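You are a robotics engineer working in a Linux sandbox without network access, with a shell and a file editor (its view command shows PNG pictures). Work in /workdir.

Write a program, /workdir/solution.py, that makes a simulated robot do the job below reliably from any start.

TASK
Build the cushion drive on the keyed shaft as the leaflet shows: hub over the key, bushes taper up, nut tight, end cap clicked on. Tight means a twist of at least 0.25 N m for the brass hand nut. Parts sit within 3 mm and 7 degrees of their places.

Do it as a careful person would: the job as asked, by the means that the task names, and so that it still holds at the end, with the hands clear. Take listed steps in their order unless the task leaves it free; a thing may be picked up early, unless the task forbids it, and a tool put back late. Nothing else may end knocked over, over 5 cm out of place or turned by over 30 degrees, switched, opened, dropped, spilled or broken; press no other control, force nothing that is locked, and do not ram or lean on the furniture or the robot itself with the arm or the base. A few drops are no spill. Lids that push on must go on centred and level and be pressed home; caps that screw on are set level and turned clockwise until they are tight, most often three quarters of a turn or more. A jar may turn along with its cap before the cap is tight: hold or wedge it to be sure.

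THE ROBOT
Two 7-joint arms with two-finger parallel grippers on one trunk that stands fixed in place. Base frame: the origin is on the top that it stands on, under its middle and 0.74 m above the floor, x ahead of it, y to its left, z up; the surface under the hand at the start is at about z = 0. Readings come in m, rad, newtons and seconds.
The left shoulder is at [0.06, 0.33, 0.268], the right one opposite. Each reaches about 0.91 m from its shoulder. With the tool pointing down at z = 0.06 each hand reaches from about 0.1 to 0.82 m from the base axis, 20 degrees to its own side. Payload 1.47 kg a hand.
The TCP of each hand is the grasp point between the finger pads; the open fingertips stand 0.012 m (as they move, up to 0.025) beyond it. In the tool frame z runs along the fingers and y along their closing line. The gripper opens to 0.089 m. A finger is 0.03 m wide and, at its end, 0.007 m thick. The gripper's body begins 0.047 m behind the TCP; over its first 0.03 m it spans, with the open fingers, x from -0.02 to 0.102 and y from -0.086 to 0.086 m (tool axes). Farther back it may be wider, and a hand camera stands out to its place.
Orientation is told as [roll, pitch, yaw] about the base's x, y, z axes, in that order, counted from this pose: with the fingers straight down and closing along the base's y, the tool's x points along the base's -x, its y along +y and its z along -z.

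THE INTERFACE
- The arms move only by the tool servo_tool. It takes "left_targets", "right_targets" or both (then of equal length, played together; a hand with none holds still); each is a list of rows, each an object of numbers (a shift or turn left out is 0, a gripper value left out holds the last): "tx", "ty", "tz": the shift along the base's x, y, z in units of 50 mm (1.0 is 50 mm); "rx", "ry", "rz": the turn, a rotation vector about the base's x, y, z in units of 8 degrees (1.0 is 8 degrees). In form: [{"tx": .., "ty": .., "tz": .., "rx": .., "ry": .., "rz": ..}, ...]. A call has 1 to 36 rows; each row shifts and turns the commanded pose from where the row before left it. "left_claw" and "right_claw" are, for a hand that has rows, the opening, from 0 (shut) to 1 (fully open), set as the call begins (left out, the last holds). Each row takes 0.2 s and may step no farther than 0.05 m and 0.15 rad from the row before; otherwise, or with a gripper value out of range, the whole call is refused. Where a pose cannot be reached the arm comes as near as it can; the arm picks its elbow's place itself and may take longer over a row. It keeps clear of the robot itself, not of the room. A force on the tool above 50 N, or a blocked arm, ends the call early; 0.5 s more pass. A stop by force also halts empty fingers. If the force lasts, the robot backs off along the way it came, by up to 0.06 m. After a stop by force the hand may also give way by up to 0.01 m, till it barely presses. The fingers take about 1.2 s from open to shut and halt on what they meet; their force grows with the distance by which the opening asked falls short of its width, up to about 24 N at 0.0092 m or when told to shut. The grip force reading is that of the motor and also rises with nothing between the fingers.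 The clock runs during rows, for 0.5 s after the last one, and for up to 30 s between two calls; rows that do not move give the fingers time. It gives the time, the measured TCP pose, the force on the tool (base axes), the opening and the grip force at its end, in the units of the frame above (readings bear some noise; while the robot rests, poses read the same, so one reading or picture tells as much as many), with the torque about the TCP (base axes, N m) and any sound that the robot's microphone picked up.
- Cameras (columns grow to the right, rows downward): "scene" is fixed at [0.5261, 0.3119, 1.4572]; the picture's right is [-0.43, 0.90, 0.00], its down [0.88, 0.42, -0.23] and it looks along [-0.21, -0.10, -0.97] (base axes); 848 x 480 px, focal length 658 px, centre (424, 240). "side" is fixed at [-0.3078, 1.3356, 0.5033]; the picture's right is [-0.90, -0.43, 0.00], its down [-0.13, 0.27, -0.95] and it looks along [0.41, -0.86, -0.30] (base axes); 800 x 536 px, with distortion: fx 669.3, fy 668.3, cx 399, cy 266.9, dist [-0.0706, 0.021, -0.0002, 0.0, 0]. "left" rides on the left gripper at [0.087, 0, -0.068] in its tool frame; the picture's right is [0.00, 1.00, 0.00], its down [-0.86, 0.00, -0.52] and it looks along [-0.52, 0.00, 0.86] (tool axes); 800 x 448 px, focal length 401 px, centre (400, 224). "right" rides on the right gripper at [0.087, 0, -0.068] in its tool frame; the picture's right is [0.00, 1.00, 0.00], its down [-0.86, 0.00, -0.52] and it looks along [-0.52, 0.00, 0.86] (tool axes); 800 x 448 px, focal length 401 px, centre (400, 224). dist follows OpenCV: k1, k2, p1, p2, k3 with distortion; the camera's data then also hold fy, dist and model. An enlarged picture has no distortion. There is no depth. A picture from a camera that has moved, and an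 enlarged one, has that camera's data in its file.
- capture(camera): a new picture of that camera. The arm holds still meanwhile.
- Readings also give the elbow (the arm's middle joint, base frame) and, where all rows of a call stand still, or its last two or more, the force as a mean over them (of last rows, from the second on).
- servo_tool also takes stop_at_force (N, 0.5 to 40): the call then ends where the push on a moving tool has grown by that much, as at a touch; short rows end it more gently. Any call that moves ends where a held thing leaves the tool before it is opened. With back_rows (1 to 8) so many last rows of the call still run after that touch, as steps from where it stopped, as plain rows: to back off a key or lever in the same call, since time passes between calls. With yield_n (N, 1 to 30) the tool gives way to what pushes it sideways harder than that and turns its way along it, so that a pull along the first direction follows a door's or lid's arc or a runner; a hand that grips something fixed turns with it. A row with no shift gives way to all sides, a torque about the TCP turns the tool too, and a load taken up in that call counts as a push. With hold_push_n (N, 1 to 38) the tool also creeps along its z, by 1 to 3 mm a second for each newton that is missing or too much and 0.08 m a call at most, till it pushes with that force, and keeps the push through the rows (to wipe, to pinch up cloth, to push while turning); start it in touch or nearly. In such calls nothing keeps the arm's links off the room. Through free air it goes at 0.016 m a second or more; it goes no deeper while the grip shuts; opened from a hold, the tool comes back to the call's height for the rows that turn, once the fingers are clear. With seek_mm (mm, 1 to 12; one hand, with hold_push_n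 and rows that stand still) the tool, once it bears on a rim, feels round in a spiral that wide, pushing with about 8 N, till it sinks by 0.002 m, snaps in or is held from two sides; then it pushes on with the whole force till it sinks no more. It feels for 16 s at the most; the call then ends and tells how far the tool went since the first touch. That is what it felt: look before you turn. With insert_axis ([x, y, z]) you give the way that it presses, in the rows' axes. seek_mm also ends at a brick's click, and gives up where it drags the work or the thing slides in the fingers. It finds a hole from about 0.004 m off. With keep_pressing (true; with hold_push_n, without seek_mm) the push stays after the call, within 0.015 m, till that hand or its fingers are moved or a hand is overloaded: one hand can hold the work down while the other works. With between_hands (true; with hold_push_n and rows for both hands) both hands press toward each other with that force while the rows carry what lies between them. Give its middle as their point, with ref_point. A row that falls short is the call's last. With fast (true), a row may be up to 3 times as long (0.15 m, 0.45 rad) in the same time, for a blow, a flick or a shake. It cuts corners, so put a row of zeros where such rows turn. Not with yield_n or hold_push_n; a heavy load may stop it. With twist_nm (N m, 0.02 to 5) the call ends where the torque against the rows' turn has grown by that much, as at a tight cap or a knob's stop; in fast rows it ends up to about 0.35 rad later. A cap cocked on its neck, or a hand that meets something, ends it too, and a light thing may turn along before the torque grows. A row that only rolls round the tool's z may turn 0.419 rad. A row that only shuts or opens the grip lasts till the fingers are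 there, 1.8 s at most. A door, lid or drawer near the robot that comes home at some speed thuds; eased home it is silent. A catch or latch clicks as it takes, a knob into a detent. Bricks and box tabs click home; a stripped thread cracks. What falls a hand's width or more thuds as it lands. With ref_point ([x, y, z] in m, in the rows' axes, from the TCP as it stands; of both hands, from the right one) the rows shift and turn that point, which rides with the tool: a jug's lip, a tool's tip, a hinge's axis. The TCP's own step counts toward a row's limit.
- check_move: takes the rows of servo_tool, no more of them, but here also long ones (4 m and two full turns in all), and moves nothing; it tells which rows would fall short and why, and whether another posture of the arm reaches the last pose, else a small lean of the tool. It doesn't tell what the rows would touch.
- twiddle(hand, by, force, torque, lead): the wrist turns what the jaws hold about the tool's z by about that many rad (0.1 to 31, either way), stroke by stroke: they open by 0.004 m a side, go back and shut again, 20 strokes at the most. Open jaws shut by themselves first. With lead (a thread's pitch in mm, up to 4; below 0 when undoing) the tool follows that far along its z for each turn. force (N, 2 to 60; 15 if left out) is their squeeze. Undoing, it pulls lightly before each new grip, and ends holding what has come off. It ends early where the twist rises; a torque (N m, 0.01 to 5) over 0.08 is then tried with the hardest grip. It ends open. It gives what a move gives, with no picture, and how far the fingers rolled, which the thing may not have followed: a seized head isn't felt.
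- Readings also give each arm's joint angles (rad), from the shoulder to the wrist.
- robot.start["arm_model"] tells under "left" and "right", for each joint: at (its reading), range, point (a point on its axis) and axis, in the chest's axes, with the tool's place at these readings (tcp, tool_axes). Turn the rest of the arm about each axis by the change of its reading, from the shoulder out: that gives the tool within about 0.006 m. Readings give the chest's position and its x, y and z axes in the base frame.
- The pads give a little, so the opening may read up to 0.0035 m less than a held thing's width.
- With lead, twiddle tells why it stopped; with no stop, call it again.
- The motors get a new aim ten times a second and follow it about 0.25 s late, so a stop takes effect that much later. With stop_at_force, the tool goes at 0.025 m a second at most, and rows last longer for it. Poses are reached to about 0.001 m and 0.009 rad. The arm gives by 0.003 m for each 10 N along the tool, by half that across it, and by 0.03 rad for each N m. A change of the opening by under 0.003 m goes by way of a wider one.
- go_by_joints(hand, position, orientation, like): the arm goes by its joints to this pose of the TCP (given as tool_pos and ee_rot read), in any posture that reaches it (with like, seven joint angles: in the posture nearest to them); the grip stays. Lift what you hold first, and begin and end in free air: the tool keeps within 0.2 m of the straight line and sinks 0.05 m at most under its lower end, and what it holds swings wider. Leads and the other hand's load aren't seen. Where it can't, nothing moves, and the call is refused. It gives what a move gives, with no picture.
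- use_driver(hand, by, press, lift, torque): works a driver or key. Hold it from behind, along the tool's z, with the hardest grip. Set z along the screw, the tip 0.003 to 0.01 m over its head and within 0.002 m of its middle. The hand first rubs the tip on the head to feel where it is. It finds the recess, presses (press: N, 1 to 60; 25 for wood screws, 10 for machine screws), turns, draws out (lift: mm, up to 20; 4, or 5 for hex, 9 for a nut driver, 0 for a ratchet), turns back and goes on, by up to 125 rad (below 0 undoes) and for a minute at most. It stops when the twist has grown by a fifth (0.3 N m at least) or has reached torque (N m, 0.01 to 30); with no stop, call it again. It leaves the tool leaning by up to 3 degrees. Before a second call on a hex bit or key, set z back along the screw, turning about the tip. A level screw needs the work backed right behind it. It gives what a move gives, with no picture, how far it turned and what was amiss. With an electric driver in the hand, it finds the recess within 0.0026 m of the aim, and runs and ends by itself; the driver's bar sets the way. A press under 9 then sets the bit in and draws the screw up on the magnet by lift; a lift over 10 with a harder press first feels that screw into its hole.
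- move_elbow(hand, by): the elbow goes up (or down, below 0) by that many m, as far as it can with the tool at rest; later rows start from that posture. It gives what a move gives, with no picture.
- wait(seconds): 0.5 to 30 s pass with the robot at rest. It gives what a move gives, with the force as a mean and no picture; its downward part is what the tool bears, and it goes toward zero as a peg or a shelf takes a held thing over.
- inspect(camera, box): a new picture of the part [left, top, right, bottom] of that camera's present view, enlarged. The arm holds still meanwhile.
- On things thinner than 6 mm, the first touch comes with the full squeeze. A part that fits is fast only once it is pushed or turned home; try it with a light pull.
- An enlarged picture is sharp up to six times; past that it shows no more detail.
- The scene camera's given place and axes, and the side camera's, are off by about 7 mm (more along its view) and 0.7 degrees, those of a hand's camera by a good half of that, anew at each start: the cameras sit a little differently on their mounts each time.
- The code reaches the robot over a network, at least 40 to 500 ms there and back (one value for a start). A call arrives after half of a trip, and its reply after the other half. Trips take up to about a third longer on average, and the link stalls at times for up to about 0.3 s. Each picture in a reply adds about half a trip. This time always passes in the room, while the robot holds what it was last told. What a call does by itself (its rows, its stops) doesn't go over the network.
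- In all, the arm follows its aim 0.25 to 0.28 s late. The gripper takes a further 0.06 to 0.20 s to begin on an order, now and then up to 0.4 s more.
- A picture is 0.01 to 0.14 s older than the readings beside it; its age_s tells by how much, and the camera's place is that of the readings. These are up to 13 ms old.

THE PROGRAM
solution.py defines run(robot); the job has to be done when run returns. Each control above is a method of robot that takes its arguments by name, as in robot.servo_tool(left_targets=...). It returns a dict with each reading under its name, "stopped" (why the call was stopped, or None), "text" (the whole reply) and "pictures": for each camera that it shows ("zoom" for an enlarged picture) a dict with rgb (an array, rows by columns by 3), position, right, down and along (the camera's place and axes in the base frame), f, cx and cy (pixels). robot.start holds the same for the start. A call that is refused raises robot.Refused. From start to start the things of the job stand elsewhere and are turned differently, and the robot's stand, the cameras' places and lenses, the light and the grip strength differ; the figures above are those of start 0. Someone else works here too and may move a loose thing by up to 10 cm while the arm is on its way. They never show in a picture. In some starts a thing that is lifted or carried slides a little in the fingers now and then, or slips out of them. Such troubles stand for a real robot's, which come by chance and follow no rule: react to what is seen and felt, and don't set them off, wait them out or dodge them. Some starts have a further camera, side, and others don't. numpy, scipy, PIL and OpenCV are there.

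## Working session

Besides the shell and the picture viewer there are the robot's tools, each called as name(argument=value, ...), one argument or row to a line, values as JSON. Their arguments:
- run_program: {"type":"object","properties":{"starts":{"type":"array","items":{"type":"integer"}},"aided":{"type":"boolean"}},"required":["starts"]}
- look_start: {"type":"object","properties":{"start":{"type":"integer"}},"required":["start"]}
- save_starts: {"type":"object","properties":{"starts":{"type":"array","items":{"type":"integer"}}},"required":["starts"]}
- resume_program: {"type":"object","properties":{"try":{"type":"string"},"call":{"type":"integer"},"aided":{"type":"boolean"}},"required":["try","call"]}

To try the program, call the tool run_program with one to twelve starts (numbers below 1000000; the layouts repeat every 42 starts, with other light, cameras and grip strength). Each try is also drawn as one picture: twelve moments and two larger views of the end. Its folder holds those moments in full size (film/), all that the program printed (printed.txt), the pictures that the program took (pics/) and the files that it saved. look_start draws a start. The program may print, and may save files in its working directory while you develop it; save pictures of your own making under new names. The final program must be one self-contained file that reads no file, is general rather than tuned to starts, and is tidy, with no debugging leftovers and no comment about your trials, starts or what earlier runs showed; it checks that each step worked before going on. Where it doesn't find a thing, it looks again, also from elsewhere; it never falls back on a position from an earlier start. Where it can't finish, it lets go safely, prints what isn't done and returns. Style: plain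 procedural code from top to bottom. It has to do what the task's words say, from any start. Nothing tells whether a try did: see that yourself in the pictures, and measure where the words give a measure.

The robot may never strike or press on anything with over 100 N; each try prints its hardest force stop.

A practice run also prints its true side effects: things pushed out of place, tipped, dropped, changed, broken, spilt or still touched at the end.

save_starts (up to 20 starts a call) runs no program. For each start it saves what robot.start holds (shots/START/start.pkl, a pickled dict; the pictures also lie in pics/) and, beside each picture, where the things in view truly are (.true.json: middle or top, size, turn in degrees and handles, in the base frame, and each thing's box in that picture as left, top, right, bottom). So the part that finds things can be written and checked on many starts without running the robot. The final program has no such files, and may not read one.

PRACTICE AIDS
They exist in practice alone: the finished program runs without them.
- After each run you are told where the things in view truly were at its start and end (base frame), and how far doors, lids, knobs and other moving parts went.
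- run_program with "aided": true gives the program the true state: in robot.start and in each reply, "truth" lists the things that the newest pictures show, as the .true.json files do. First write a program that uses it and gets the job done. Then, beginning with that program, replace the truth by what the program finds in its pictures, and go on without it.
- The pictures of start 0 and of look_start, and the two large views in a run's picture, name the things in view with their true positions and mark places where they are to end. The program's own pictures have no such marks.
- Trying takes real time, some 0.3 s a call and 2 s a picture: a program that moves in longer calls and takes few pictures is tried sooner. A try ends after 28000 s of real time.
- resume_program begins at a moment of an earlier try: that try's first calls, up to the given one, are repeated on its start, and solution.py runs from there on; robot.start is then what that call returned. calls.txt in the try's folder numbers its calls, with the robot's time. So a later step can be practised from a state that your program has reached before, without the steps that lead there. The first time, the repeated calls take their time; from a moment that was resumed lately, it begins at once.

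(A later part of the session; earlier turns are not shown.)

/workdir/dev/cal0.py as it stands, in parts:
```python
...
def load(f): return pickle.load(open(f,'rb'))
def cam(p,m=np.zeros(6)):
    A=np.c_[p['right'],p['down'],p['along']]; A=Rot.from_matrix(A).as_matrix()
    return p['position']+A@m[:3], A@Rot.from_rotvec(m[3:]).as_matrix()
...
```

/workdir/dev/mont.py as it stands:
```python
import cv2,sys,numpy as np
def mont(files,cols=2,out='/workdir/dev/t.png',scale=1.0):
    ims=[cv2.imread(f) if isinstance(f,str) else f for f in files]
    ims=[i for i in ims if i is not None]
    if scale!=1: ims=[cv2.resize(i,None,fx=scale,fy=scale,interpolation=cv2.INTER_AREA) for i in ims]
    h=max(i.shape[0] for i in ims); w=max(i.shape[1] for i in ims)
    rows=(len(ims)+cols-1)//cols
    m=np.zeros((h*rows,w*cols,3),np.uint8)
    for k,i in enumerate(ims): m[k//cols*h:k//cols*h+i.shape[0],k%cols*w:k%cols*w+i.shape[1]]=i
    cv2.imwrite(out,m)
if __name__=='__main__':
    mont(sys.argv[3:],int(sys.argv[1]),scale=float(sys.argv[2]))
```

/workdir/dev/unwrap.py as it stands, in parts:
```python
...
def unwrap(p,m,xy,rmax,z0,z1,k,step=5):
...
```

run_program(
  starts=[0,2,11,12,19,20],
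  aided=true,
)

```text
start 0: the program ran to its end; ended at 41 s after 25 calls; force stops 0; side effects: none; picture: runs/008_start0/film.png
truly, at the start (base frame, m): small steel hub middle [0.107, 0.191, 0.023], turned -137.0 degrees; drive pin middle [0.414, 0.071, 0.018], turned 148.0 degrees; red rubber bush middle [0.369, 0.349, 0.011], turned 19.0 degrees; drive pin middle [0.504, 0.329, 0.018], turned -37.0 degrees; red rubber bush middle [0.376, 0.015, 0.011], turned 22.0 degrees; drive pin middle [0.355, 0.5, 0.018], turned 110.0 degrees; red rubber bush middle [0.474, 0.075, 0.011], turned 148.0 degrees; drive pin middle [0.096, 0.41, 0.018], turned -54.0 degrees; red rubber bush middle [0.19, 0.081, 0.011], turned 65.0 degrees; drive pin middle [0.23, 0.557, 0.018], turned -100.0 degrees; red rubber bush middle [0.292, 0.304, 0.011], turned 107.0 degrees; drive pin middle [0.518, 0.184, 0.018], turned -168.0 degrees; red rubber bush middle [0.352, -0.177, 0.011], turned -124.0 degrees; bronze bearing sleeve middle [0.396, 0.6, 0.019], turned 110.0 degrees; blue pulley middle [0.219, -0.032, 0.016], turned 13.0 degrees; thick steel washer middle [0.136, -0.204, 0.004], turned 18.0 degrees
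truly, at the end (base frame, m): small steel hub middle [0.107, 0.191, 0.023], turned -137.0 degrees; drive pin middle [0.414, 0.071, 0.018], turned 148.0 degrees; red rubber bush middle [0.369, 0.349, 0.011], turned 19.0 degrees; drive pin middle [0.504, 0.329, 0.018], turned -37.0 degrees; red rubber bush middle [0.376, 0.015, 0.011], turned 22.0 degrees; drive pin middle [0.355, 0.5, 0.018], turned 110.0 degrees; red rubber bush middle [0.474, 0.075, 0.011], turned 148.0 degrees; drive pin middle [0.096, 0.41, 0.018], turned -54.0 degrees; red rubber bush middle [0.19, 0.081, 0.011], turned 65.0 degrees; drive pin middle [0.23, 0.557, 0.018], turned -100.0 degrees; red rubber bush middle [0.292, 0.304, 0.011], turned 107.0 degrees; drive pin middle [0.518, 0.184, 0.018], turned -168.0 degrees; red rubber bush middle [0.352, -0.177, 0.011], turned -124.0 degrees; bronze bearing sleeve middle [0.396, 0.6, 0.019], turned 110.0 degrees; blue pulley middle [0.219, -0.032, 0.016], turned 13.0 degrees; thick steel washer middle [0.136, -0.204, 0.004], turned 18.0 degrees

start 2: the program ran to its end; ended at 44 s after 25 calls; force stops 0; side effects: none; picture: runs/008_start2/film.png
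truly, at the start (base frame, m): small steel hub middle [0.147, 0.064, 0.023], turned -154.0 degrees; drive pin middle [0.094, 0.192, 0.018], turned 43.0 degrees; red rubber bush middle [0.442, -0.106, 0.011], turned 67.0 degrees; drive pin middle [0.16, 0.219, 0.018], turned 164.0 degrees; red rubber bush middle [0.438, -0.158, 0.011], turned -20.0 degrees; drive pin middle [0.314, 0.315, 0.018], turned -107.0 degrees; red rubber bush middle [0.469, -0.207, 0.011], turned 87.0 degrees; drive pin middle [0.346, 0.109, 0.018], turned 18.0 degrees; red rubber bush middle [0.467, -0.255, 0.011], turned -60.0 degrees; drive pin middle [0.332, -0.13, 0.019], turned -26.0 degrees; red rubber bush middle [0.481, -0.32, 0.011], turned -14.0 degrees; drive pin middle [0.401, -0.226, 0.018], turned -177.0 degrees; red rubber bush middle [0.272, -0.341, 0.011], turned -86.0 degrees; bronze bearing sleeve middle [0.378, 0.329, 0.019], turned -176.0 degrees; blue pulley middle [0.128, -0.167, 0.016], turned -69.0 degrees; thick steel washer middle [0.325, -0.169, 0.004], turned -151.0 degrees
truly, at the end (base frame, m): small steel hub middle [0.147, 0.064, 0.023], turned -154.0 degrees; drive pin middle [0.094, 0.192, 0.018], turned 43.0 degrees; red rubber bush middle [0.442, -0.106, 0.011], turned 67.0 degrees; drive pin middle [0.16, 0.219, 0.018], turned 164.0 degrees; red rubber bush middle [0.438, -0.158, 0.011], turned -20.0 degrees; drive pin middle [0.314, 0.315, 0.018], turned -107.0 degrees; red rubber bush middle [0.469, -0.207, 0.011], turned 87.0 degrees; drive pin middle [0.346, 0.109, 0.018], turned 18.0 degrees; red rubber bush middle [0.467, -0.255, 0.011], turned -60.0 degrees; drive pin middle [0.332, -0.13, 0.019], turned -26.0 degrees; red rubber bush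 middle [0.481, -0.32, 0.011], turned -14.0 degrees; drive pin middle [0.401, -0.226, 0.018], turned -177.0 degrees; red rubber bush middle [0.272, -0.341, 0.011], turned -86.0 degrees; bronze bearing sleeve middle [0.378, 0.329, 0.019], turned -176.0 degrees; blue pulley middle [0.128, -0.167, 0.016], turned -69.0 degrees; thick steel washer middle [0.325, -0.169, 0.004], turned -151.0 degrees

start 11: the program ran to its end; ended at 46 s after 25 calls; force stops 0; side effects: none; picture: runs/008_start11/film.png
truly, at the start (base frame, m): small steel hub middle [0.514, 0.297, 0.023], turned 171.0 degrees; drive pin middle [0.106, 0.11, 0.018], turned 143.0 degrees; red rubber bush middle [0.351, 0.138, 0.011], turned -130.0 degrees; drive pin middle [0.377, 0.356, 0.018], turned 20.0 degrees; red rubber bush middle [0.371, 0.078, 0.011], turned 78.0 degrees; drive pin middle [0.376, -0.017, 0.018], turned -64.0 degrees; red rubber bush middle [0.508, -0.208, 0.011], turned -104.0 degrees; drive pin middle [0.381, 0.019, 0.014], turned -83.0 degrees; red rubber bush middle [0.198, 0.046, 0.011], turned -29.0 degrees; drive pin middle [0.473, 0.039, 0.018], turned 98.0 degrees; red rubber bush middle [0.213, 0.092, 0.011], turned 92.0 degrees; drive pin middle [0.163, -0.055, 0.018], turned 125.0 degrees; red rubber bush middle [0.449, -0.395, 0.011], turned 51.0 degrees; bronze bearing sleeve middle [0.291, 0.294, 0.019], turned -121.0 degrees; blue pulley middle [0.407, -0.215, 0.016], turned 6.0 degrees; thick steel washer middle [0.312, -0.485, 0.004], turned 116.0 degrees
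truly, at the end (base frame, m): small steel hub middle [0.514, 0.297, 0.023], turned 171.0 degrees; drive pin middle [0.106, 0.11, 0.018], turned 143.0 degrees; red rubber bush middle [0.351, 0.138, 0.011], turned -130.0 degrees; drive pin middle [0.377, 0.356, 0.018], turned 20.0 degrees; red rubber bush middle [0.371, 0.078, 0.011], turned 78.0 degrees; drive pin middle [0.376, -0.017, 0.018], turned -64.0 degrees; red rubber bush middle [0.508, -0.208, 0.011], turned -104.0 degrees; drive pin middle [0.381, 0.019, 0.014], turned -83.0 degrees; red rubber bush middle [0.198, 0.046, 0.011], turned -29.0 degrees; drive pin middle [0.473, 0.039, 0.018], turned 98.0 degrees; red rubber bush middle [0.213, 0.092, 0.011], turned 92.0 degrees; drive pin middle [0.163, -0.055, 0.018], turned 125.0 degrees; red rubber bush middle [0.449, -0.395, 0.011], turned 51.0 degrees; bronze bearing sleeve middle [0.291, 0.294, 0.019], turned -121.0 degrees; blue pulley middle [0.407, -0.215, 0.016], turned 6.0 degrees; thick steel washer middle [0.312, -0.485, 0.004], turned 116.0 degrees

start 12: the program ran to its end; ended at 39 s after 25 calls; force stops 0; side effects: none; picture: runs/008_start12/film.png
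truly, at the start (base frame, m): small steel hub middle [0.215, 0.61, 0.023], turned 18.0 degrees; drive pin middle [0.403, 0.17, 0.008], turned -169.0 degrees; red rubber bush middle [0.292, 0.297, 0.011], turned 59.0 degrees; drive pin middle [0.485, 0.303, 0.018], turned -61.0 degrees; red rubber bush middle [0.377, -0.207, 0.011], turned 7.0 degrees; drive pin middle [0.187, 0.463, 0.018], turned 111.0 degrees; red rubber bush middle [0.179, 0.168, 0.011], turned 142.0 degrees; drive pin middle [0.196, 0.21, 0.018], turned -76.0 degrees; red rubber bush middle [0.499, 0.183, 0.011], turned 169.0 degrees; drive pin middle [0.192, 0.05, 0.018], turned -103.0 degrees; red rubber bush middle [0.135, 0.141, 0.011], turned -1.0 degrees; drive pin middle [0.445, 0.58, 0.018], turned -64.0 degrees; red rubber bush middle [0.442, 0.071, 0.011], turned 70.0 degrees; bronze bearing sleeve middle [0.328, 0.542, 0.019], turned -93.0 degrees; blue pulley middle [0.265, -0.064, 0.016], turned 2.0 degrees; thick steel washer middle [0.139, -0.149, 0.004], turned -14.0 degrees
truly, at the end (base frame, m): small steel hub middle [0.215, 0.61, 0.023], turned 18.0 degrees; drive pin middle [0.403, 0.17, 0.008], turned -169.0 degrees; red rubber bush middle [0.292, 0.297, 0.011], turned 59.0 degrees; drive pin middle [0.485, 0.303, 0.018], turned -61.0 degrees; red rubber bush middle [0.377, -0.207, 0.011], turned 7.0 degrees; drive pin middle [0.187, 0.463, 0.018], turned 111.0 degrees; red rubber bush middle [0.179, 0.168, 0.011], turned 142.0 degrees; drive pin middle [0.196, 0.21, 0.018], turned -76.0 degrees; red rubber bush middle [0.499, 0.183, 0.011], turned 169.0 degrees; drive pin middle [0.192, 0.05, 0.018], turned -103.0 degrees; red rubber bush middle [0.135, 0.141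, 0.011], turned -1.0 degrees; drive pin middle [0.445, 0.58, 0.018], turned -64.0 degrees; red rubber bush middle [0.442, 0.071, 0.011], turned 70.0 degrees; bronze bearing sleeve middle [0.328, 0.542, 0.019], turned -93.0 degrees; blue pulley middle [0.265, -0.064, 0.016], turned 2.0 degrees; thick steel washer middle [0.139, -0.149, 0.004], turned -14.0 degrees

start 19: the program ran to its end; ended at 43 s after 25 calls; force stops 0; side effects: none; picture: runs/008_start19/film.png
truly, at the start (base frame, m): small steel hub middle [0.283, 0.195, 0.023], turned 176.0 degrees; drive pin middle [0.16, 0.372, 0.008], turned -57.0 degrees; red rubber bush middle [0.448, 0.085, 0.011], turned 22.0 degrees; drive pin middle [0.546, 0.359, 0.018], turned 13.0 degrees; red rubber bush middle [0.389, 0.008, 0.011], turned -142.0 degrees; drive pin middle [0.201, 0.09, 0.008], turned 123.0 degrees; red rubber bush middle [0.12, -0.198, 0.011], turned 111.0 degrees; drive pin middle [0.326, 0.497, 0.018], turned -77.0 degrees; red rubber bush middle [0.451, 0.198, 0.011], turned -118.0 degrees; drive pin middle [0.055, 0.243, 0.018], turned -99.0 degrees; red rubber bush middle [0.459, 0.028, 0.011], turned 141.0 degrees; drive pin middle [0.487, 0.37, 0.018], turned -155.0 degrees; red rubber bush middle [0.408, -0.231, 0.011], turned -22.0 degrees; bronze bearing sleeve middle [0.281, 0.407, 0.019], turned -22.0 degrees; blue pulley middle [0.322, -0.113, 0.016], turned -83.0 degrees; thick steel washer middle [0.469, -0.1, 0.004], turned -109.0 degrees
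truly, at the end (base frame, m): small steel hub middle [0.283, 0.195, 0.023], turned 176.0 degrees; drive pin middle [0.16, 0.372, 0.008], turned -57.0 degrees; red rubber bush middle [0.448, 0.085, 0.011], turned 22.0 degrees; drive pin middle [0.546, 0.359, 0.018], turned 13.0 degrees; red rubber bush middle [0.389, 0.008, 0.011], turned -142.0 degrees; drive pin middle [0.201, 0.09, 0.008], turned 123.0 degrees; red rubber bush middle [0.12, -0.198, 0.011], turned 111.0 degrees; drive pin middle [0.326, 0.497, 0.018], turned -77.0 degrees; red rubber bush middle [0.451, 0.198, 0.011], turned -118.0 degrees; drive pin middle [0.055, 0.243, 0.018], turned -99.0 degrees; red rubber bush middle [0.459, 0.028, 0.011], turned 141.0 degrees; drive pin middle [0.487, 0.37, 0.018], turned -155.0 degrees; red rubber bush middle [0.408, -0.231, 0.011], turned -22.0 degrees; bronze bearing sleeve middle [0.281, 0.407, 0.019], turned -22.0 degrees; blue pulley middle [0.322, -0.113, 0.016], turned -83.0 degrees; thick steel washer middle [0.469, -0.1, 0.004], turned -109.0 degrees

start 20: the program ran to its end; ended at 39 s after 25 calls; force stops 0; side effects: none; picture: runs/008_start20/film.png
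truly, at the start (base frame, m): small steel hub middle [0.112, 0.197, 0.023], turned 77.0 degrees; drive pin middle [0.092, 0.401, 0.018], turned 178.0 degrees; red rubber bush middle [0.334, -0.075, 0.011], turned -6.0 degrees; drive pin middle [0.203, 0.361, 0.018], turned 121.0 degrees; red rubber bush middle [0.349, 0.008, 0.011], turned 85.0 degrees; drive pin middle [0.272, 0.554, 0.018], turned -62.0 degrees; red rubber bush middle [0.158, -0.181, 0.011], turned -89.0 degrees; drive pin middle [0.451, 0.283, 0.018], turned 29.0 degrees; red rubber bush middle [0.383, 0.139, 0.011], turned 173.0 degrees; drive pin middle [0.128, 0.007, 0.018], turned 161.0 degrees; red rubber bush middle [0.364, -0.132, 0.011], turned 75.0 degrees; drive pin middle [0.36, 0.372, 0.025], turned 142.0 degrees; red rubber bush middle [0.416, 0.23, 0.011], turned -180.0 degrees; bronze bearing sleeve middle [0.114, 0.585, 0.019], turned 99.0 degrees; blue pulley middle [0.232, -0.043, 0.016], turned 177.0 degrees; thick steel washer middle [0.253, -0.268, 0.004], turned -108.0 degrees
truly, at the end (base frame, m): small steel hub middle [0.112, 0.197, 0.023], turned 77.0 degrees; drive pin middle [0.092, 0.401, 0.018], turned 178.0 degrees; red rubber bush middle [0.334, -0.075, 0.011], turned -6.0 degrees; drive pin middle [0.203, 0.361, 0.018], turned 121.0 degrees; red rubber bush middle [0.349, 0.008, 0.011], turned 85.0 degrees; drive pin middle [0.272, 0.554, 0.018], turned -62.0 degrees; red rubber bush middle [0.158, -0.181, 0.011], turned -89.0 degrees; drive pin middle [0.451, 0.283, 0.018], turned 29.0 degrees; red rubber bush middle [0.383, 0.139, 0.011], turned 173.0 degrees; drive pin middle [0.128, 0.007, 0.018], turned 161.0 degrees; red rubber bush middle [0.364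, -0.132, 0.011], turned 75.0 degrees; drive pin middle [0.36, 0.372, 0.025], turned 142.0 degrees; red rubber bush middle [0.416, 0.23, 0.011], turned -180.0 degrees; bronze bearing sleeve middle [0.114, 0.585, 0.019], turned 99.0 degrees; blue pulley middle [0.232, -0.043, 0.016], turned 177.0 degrees; thick steel washer middle [0.253, -0.268, 0.004], turned -108.0 degrees
```

```bash
cd /workdir; ls runs; df -h . | tail -1
```

```text
004_start0
005_start0
006_start0
007_start0
008_start0
008_start11
008_start12
008_start19
008_start2
008_start20
/dev/vda        252G  2.0G   80G   3% /
```

```bash
cd /workdir; python3 dev/mont.py 3 0.75 $(ls runs/008_start19/pics/0*_{left,right}.png | grep -v /000_ | sort); cat runs/008_start*/printed.txt | head; python3 -c "
import pickle
for k in range(10): print(k,[(t['name'],t['centre'],t['size']) for t in pickle.load(open(f'runs/008_start19/v{k}.pkl','rb'))[3] if not any(w in t['name'] for w in ['pin','bush','hub','pulley','washer','sleeve'])])
"
```

```text
0 []
1 []
2 []
3 []
4 []
5 []
6 []
7 []
8 []
9 []
```

View /workdir/dev/t.png

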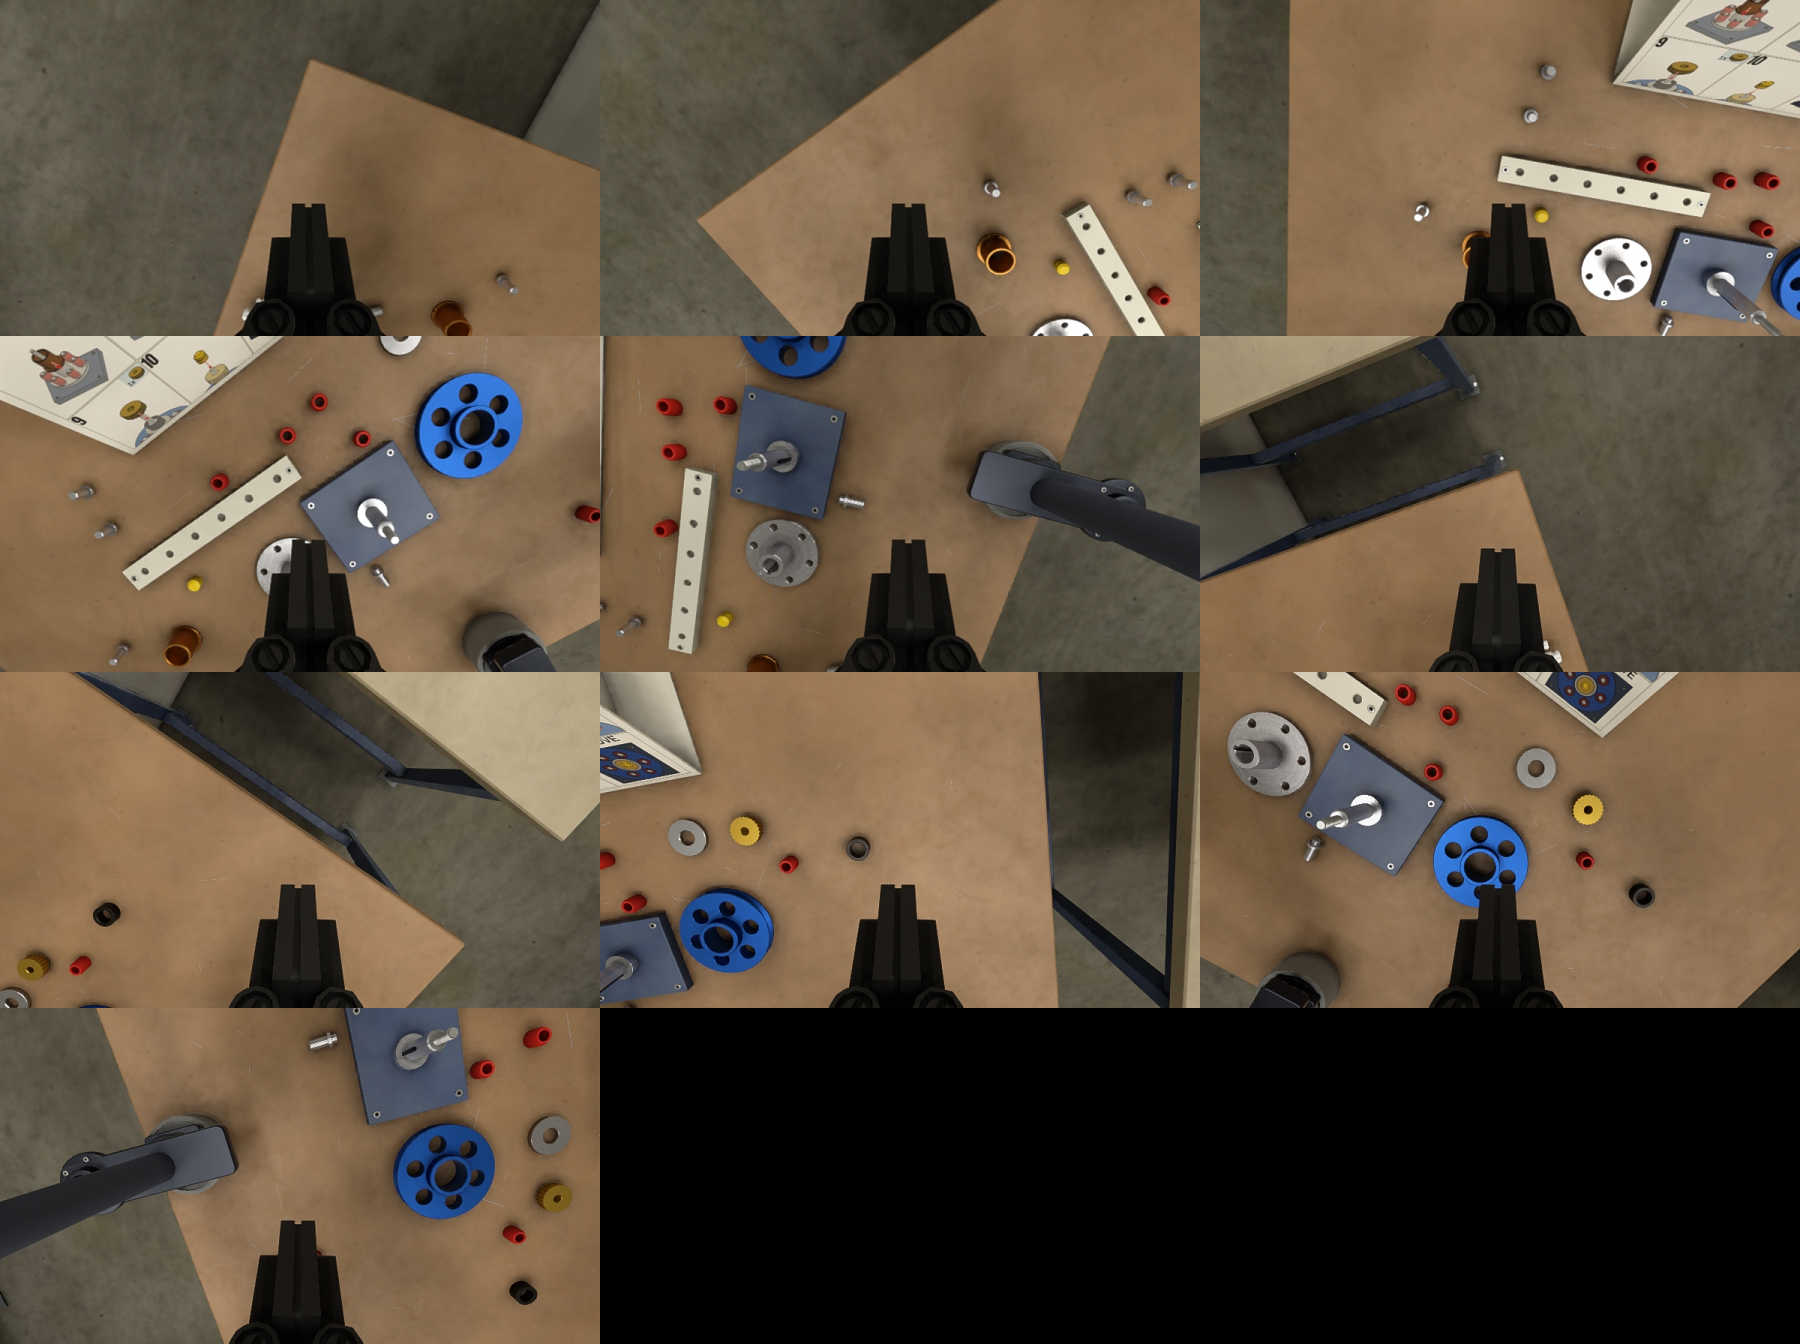

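```bash
cd /workdir
mkdir -p dev/src; cat > dev/unw2.py <<'E'
import sys; sys.path.insert(0,'/workdir/dev')
from unwrap import *
m=np.load('dev/m_left0.npy'); L=lambda n:load(f'runs/007_start0/{n}.pkl')[0]
def bp(p,u,v,z,m):
    c,A=cam(p,m); r=A@[(u-p['cx'])/p['f'],(v-p['cy'])/p['f'],1]
    return c+r*(z-c[2])/r[2]
z=np.zeros(6)
print(bp(L('cap2'),(321)/.7,(449-314)/.7,.016,m))
print('spacer',bp(L('spacer1'),(825-560)/.7,(511-314)/.7,.016,z),bp(L('spacer2'),(1387-1120)/.7,(465-314)/.7,.016,z))
print('nut',bp(L('nut1'),(278)/.7,(825-628)/.7,.016,z),bp(L('nut2'),(835-560)/.7,(786-628)/.7,.016,z))
sp=bp(L('spacer1'),(825-560)/.7,(511-314)/.7,.016,z);nu=bp(L('nut1'),(278)/.7,(825-628)/.7,.016,z)
pu=bp(L('pulley1'),(1399-1120)/.7,(816-628)/.7,.0325,z); wa=bp(L('washer1'),(835-560)/.7,(1114-942)/.7,.008,z)
print(pu,wa)
mont([unwrap(L('hub2'),m,[.107,.191],56,-10,70,5),unwrap(L('pulley1'),z,pu[:2],70,-20,55,4),unwrap(L('spacer1'),z,sp[:2],20,-8,26,13),
 unwrap(L('nut1'),z,nu[:2],26,-10,28,10.5),unwrap(L('washer1'),z,wa[:2],30,-15,25,9),unwrap(L('cap1'),m,bp(L('cap2'),(321)/.7,(449-314)/.7,.016,m)[:2],14,-6,22,16)],3)
E
python3 dev/unw2.py
```

```text
[0.5613 0.4029 0.016 ]
spacer [ 0.4872 -0.0955  0.016 ] [ 0.4879 -0.0962  0.016 ]
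nut [ 0.3974 -0.0647  0.016 ] [ 0.3998 -0.0668  0.016 ]
[ 0.2193 -0.032   0.0325] [ 0.1347 -0.2029  0.008 ]
```

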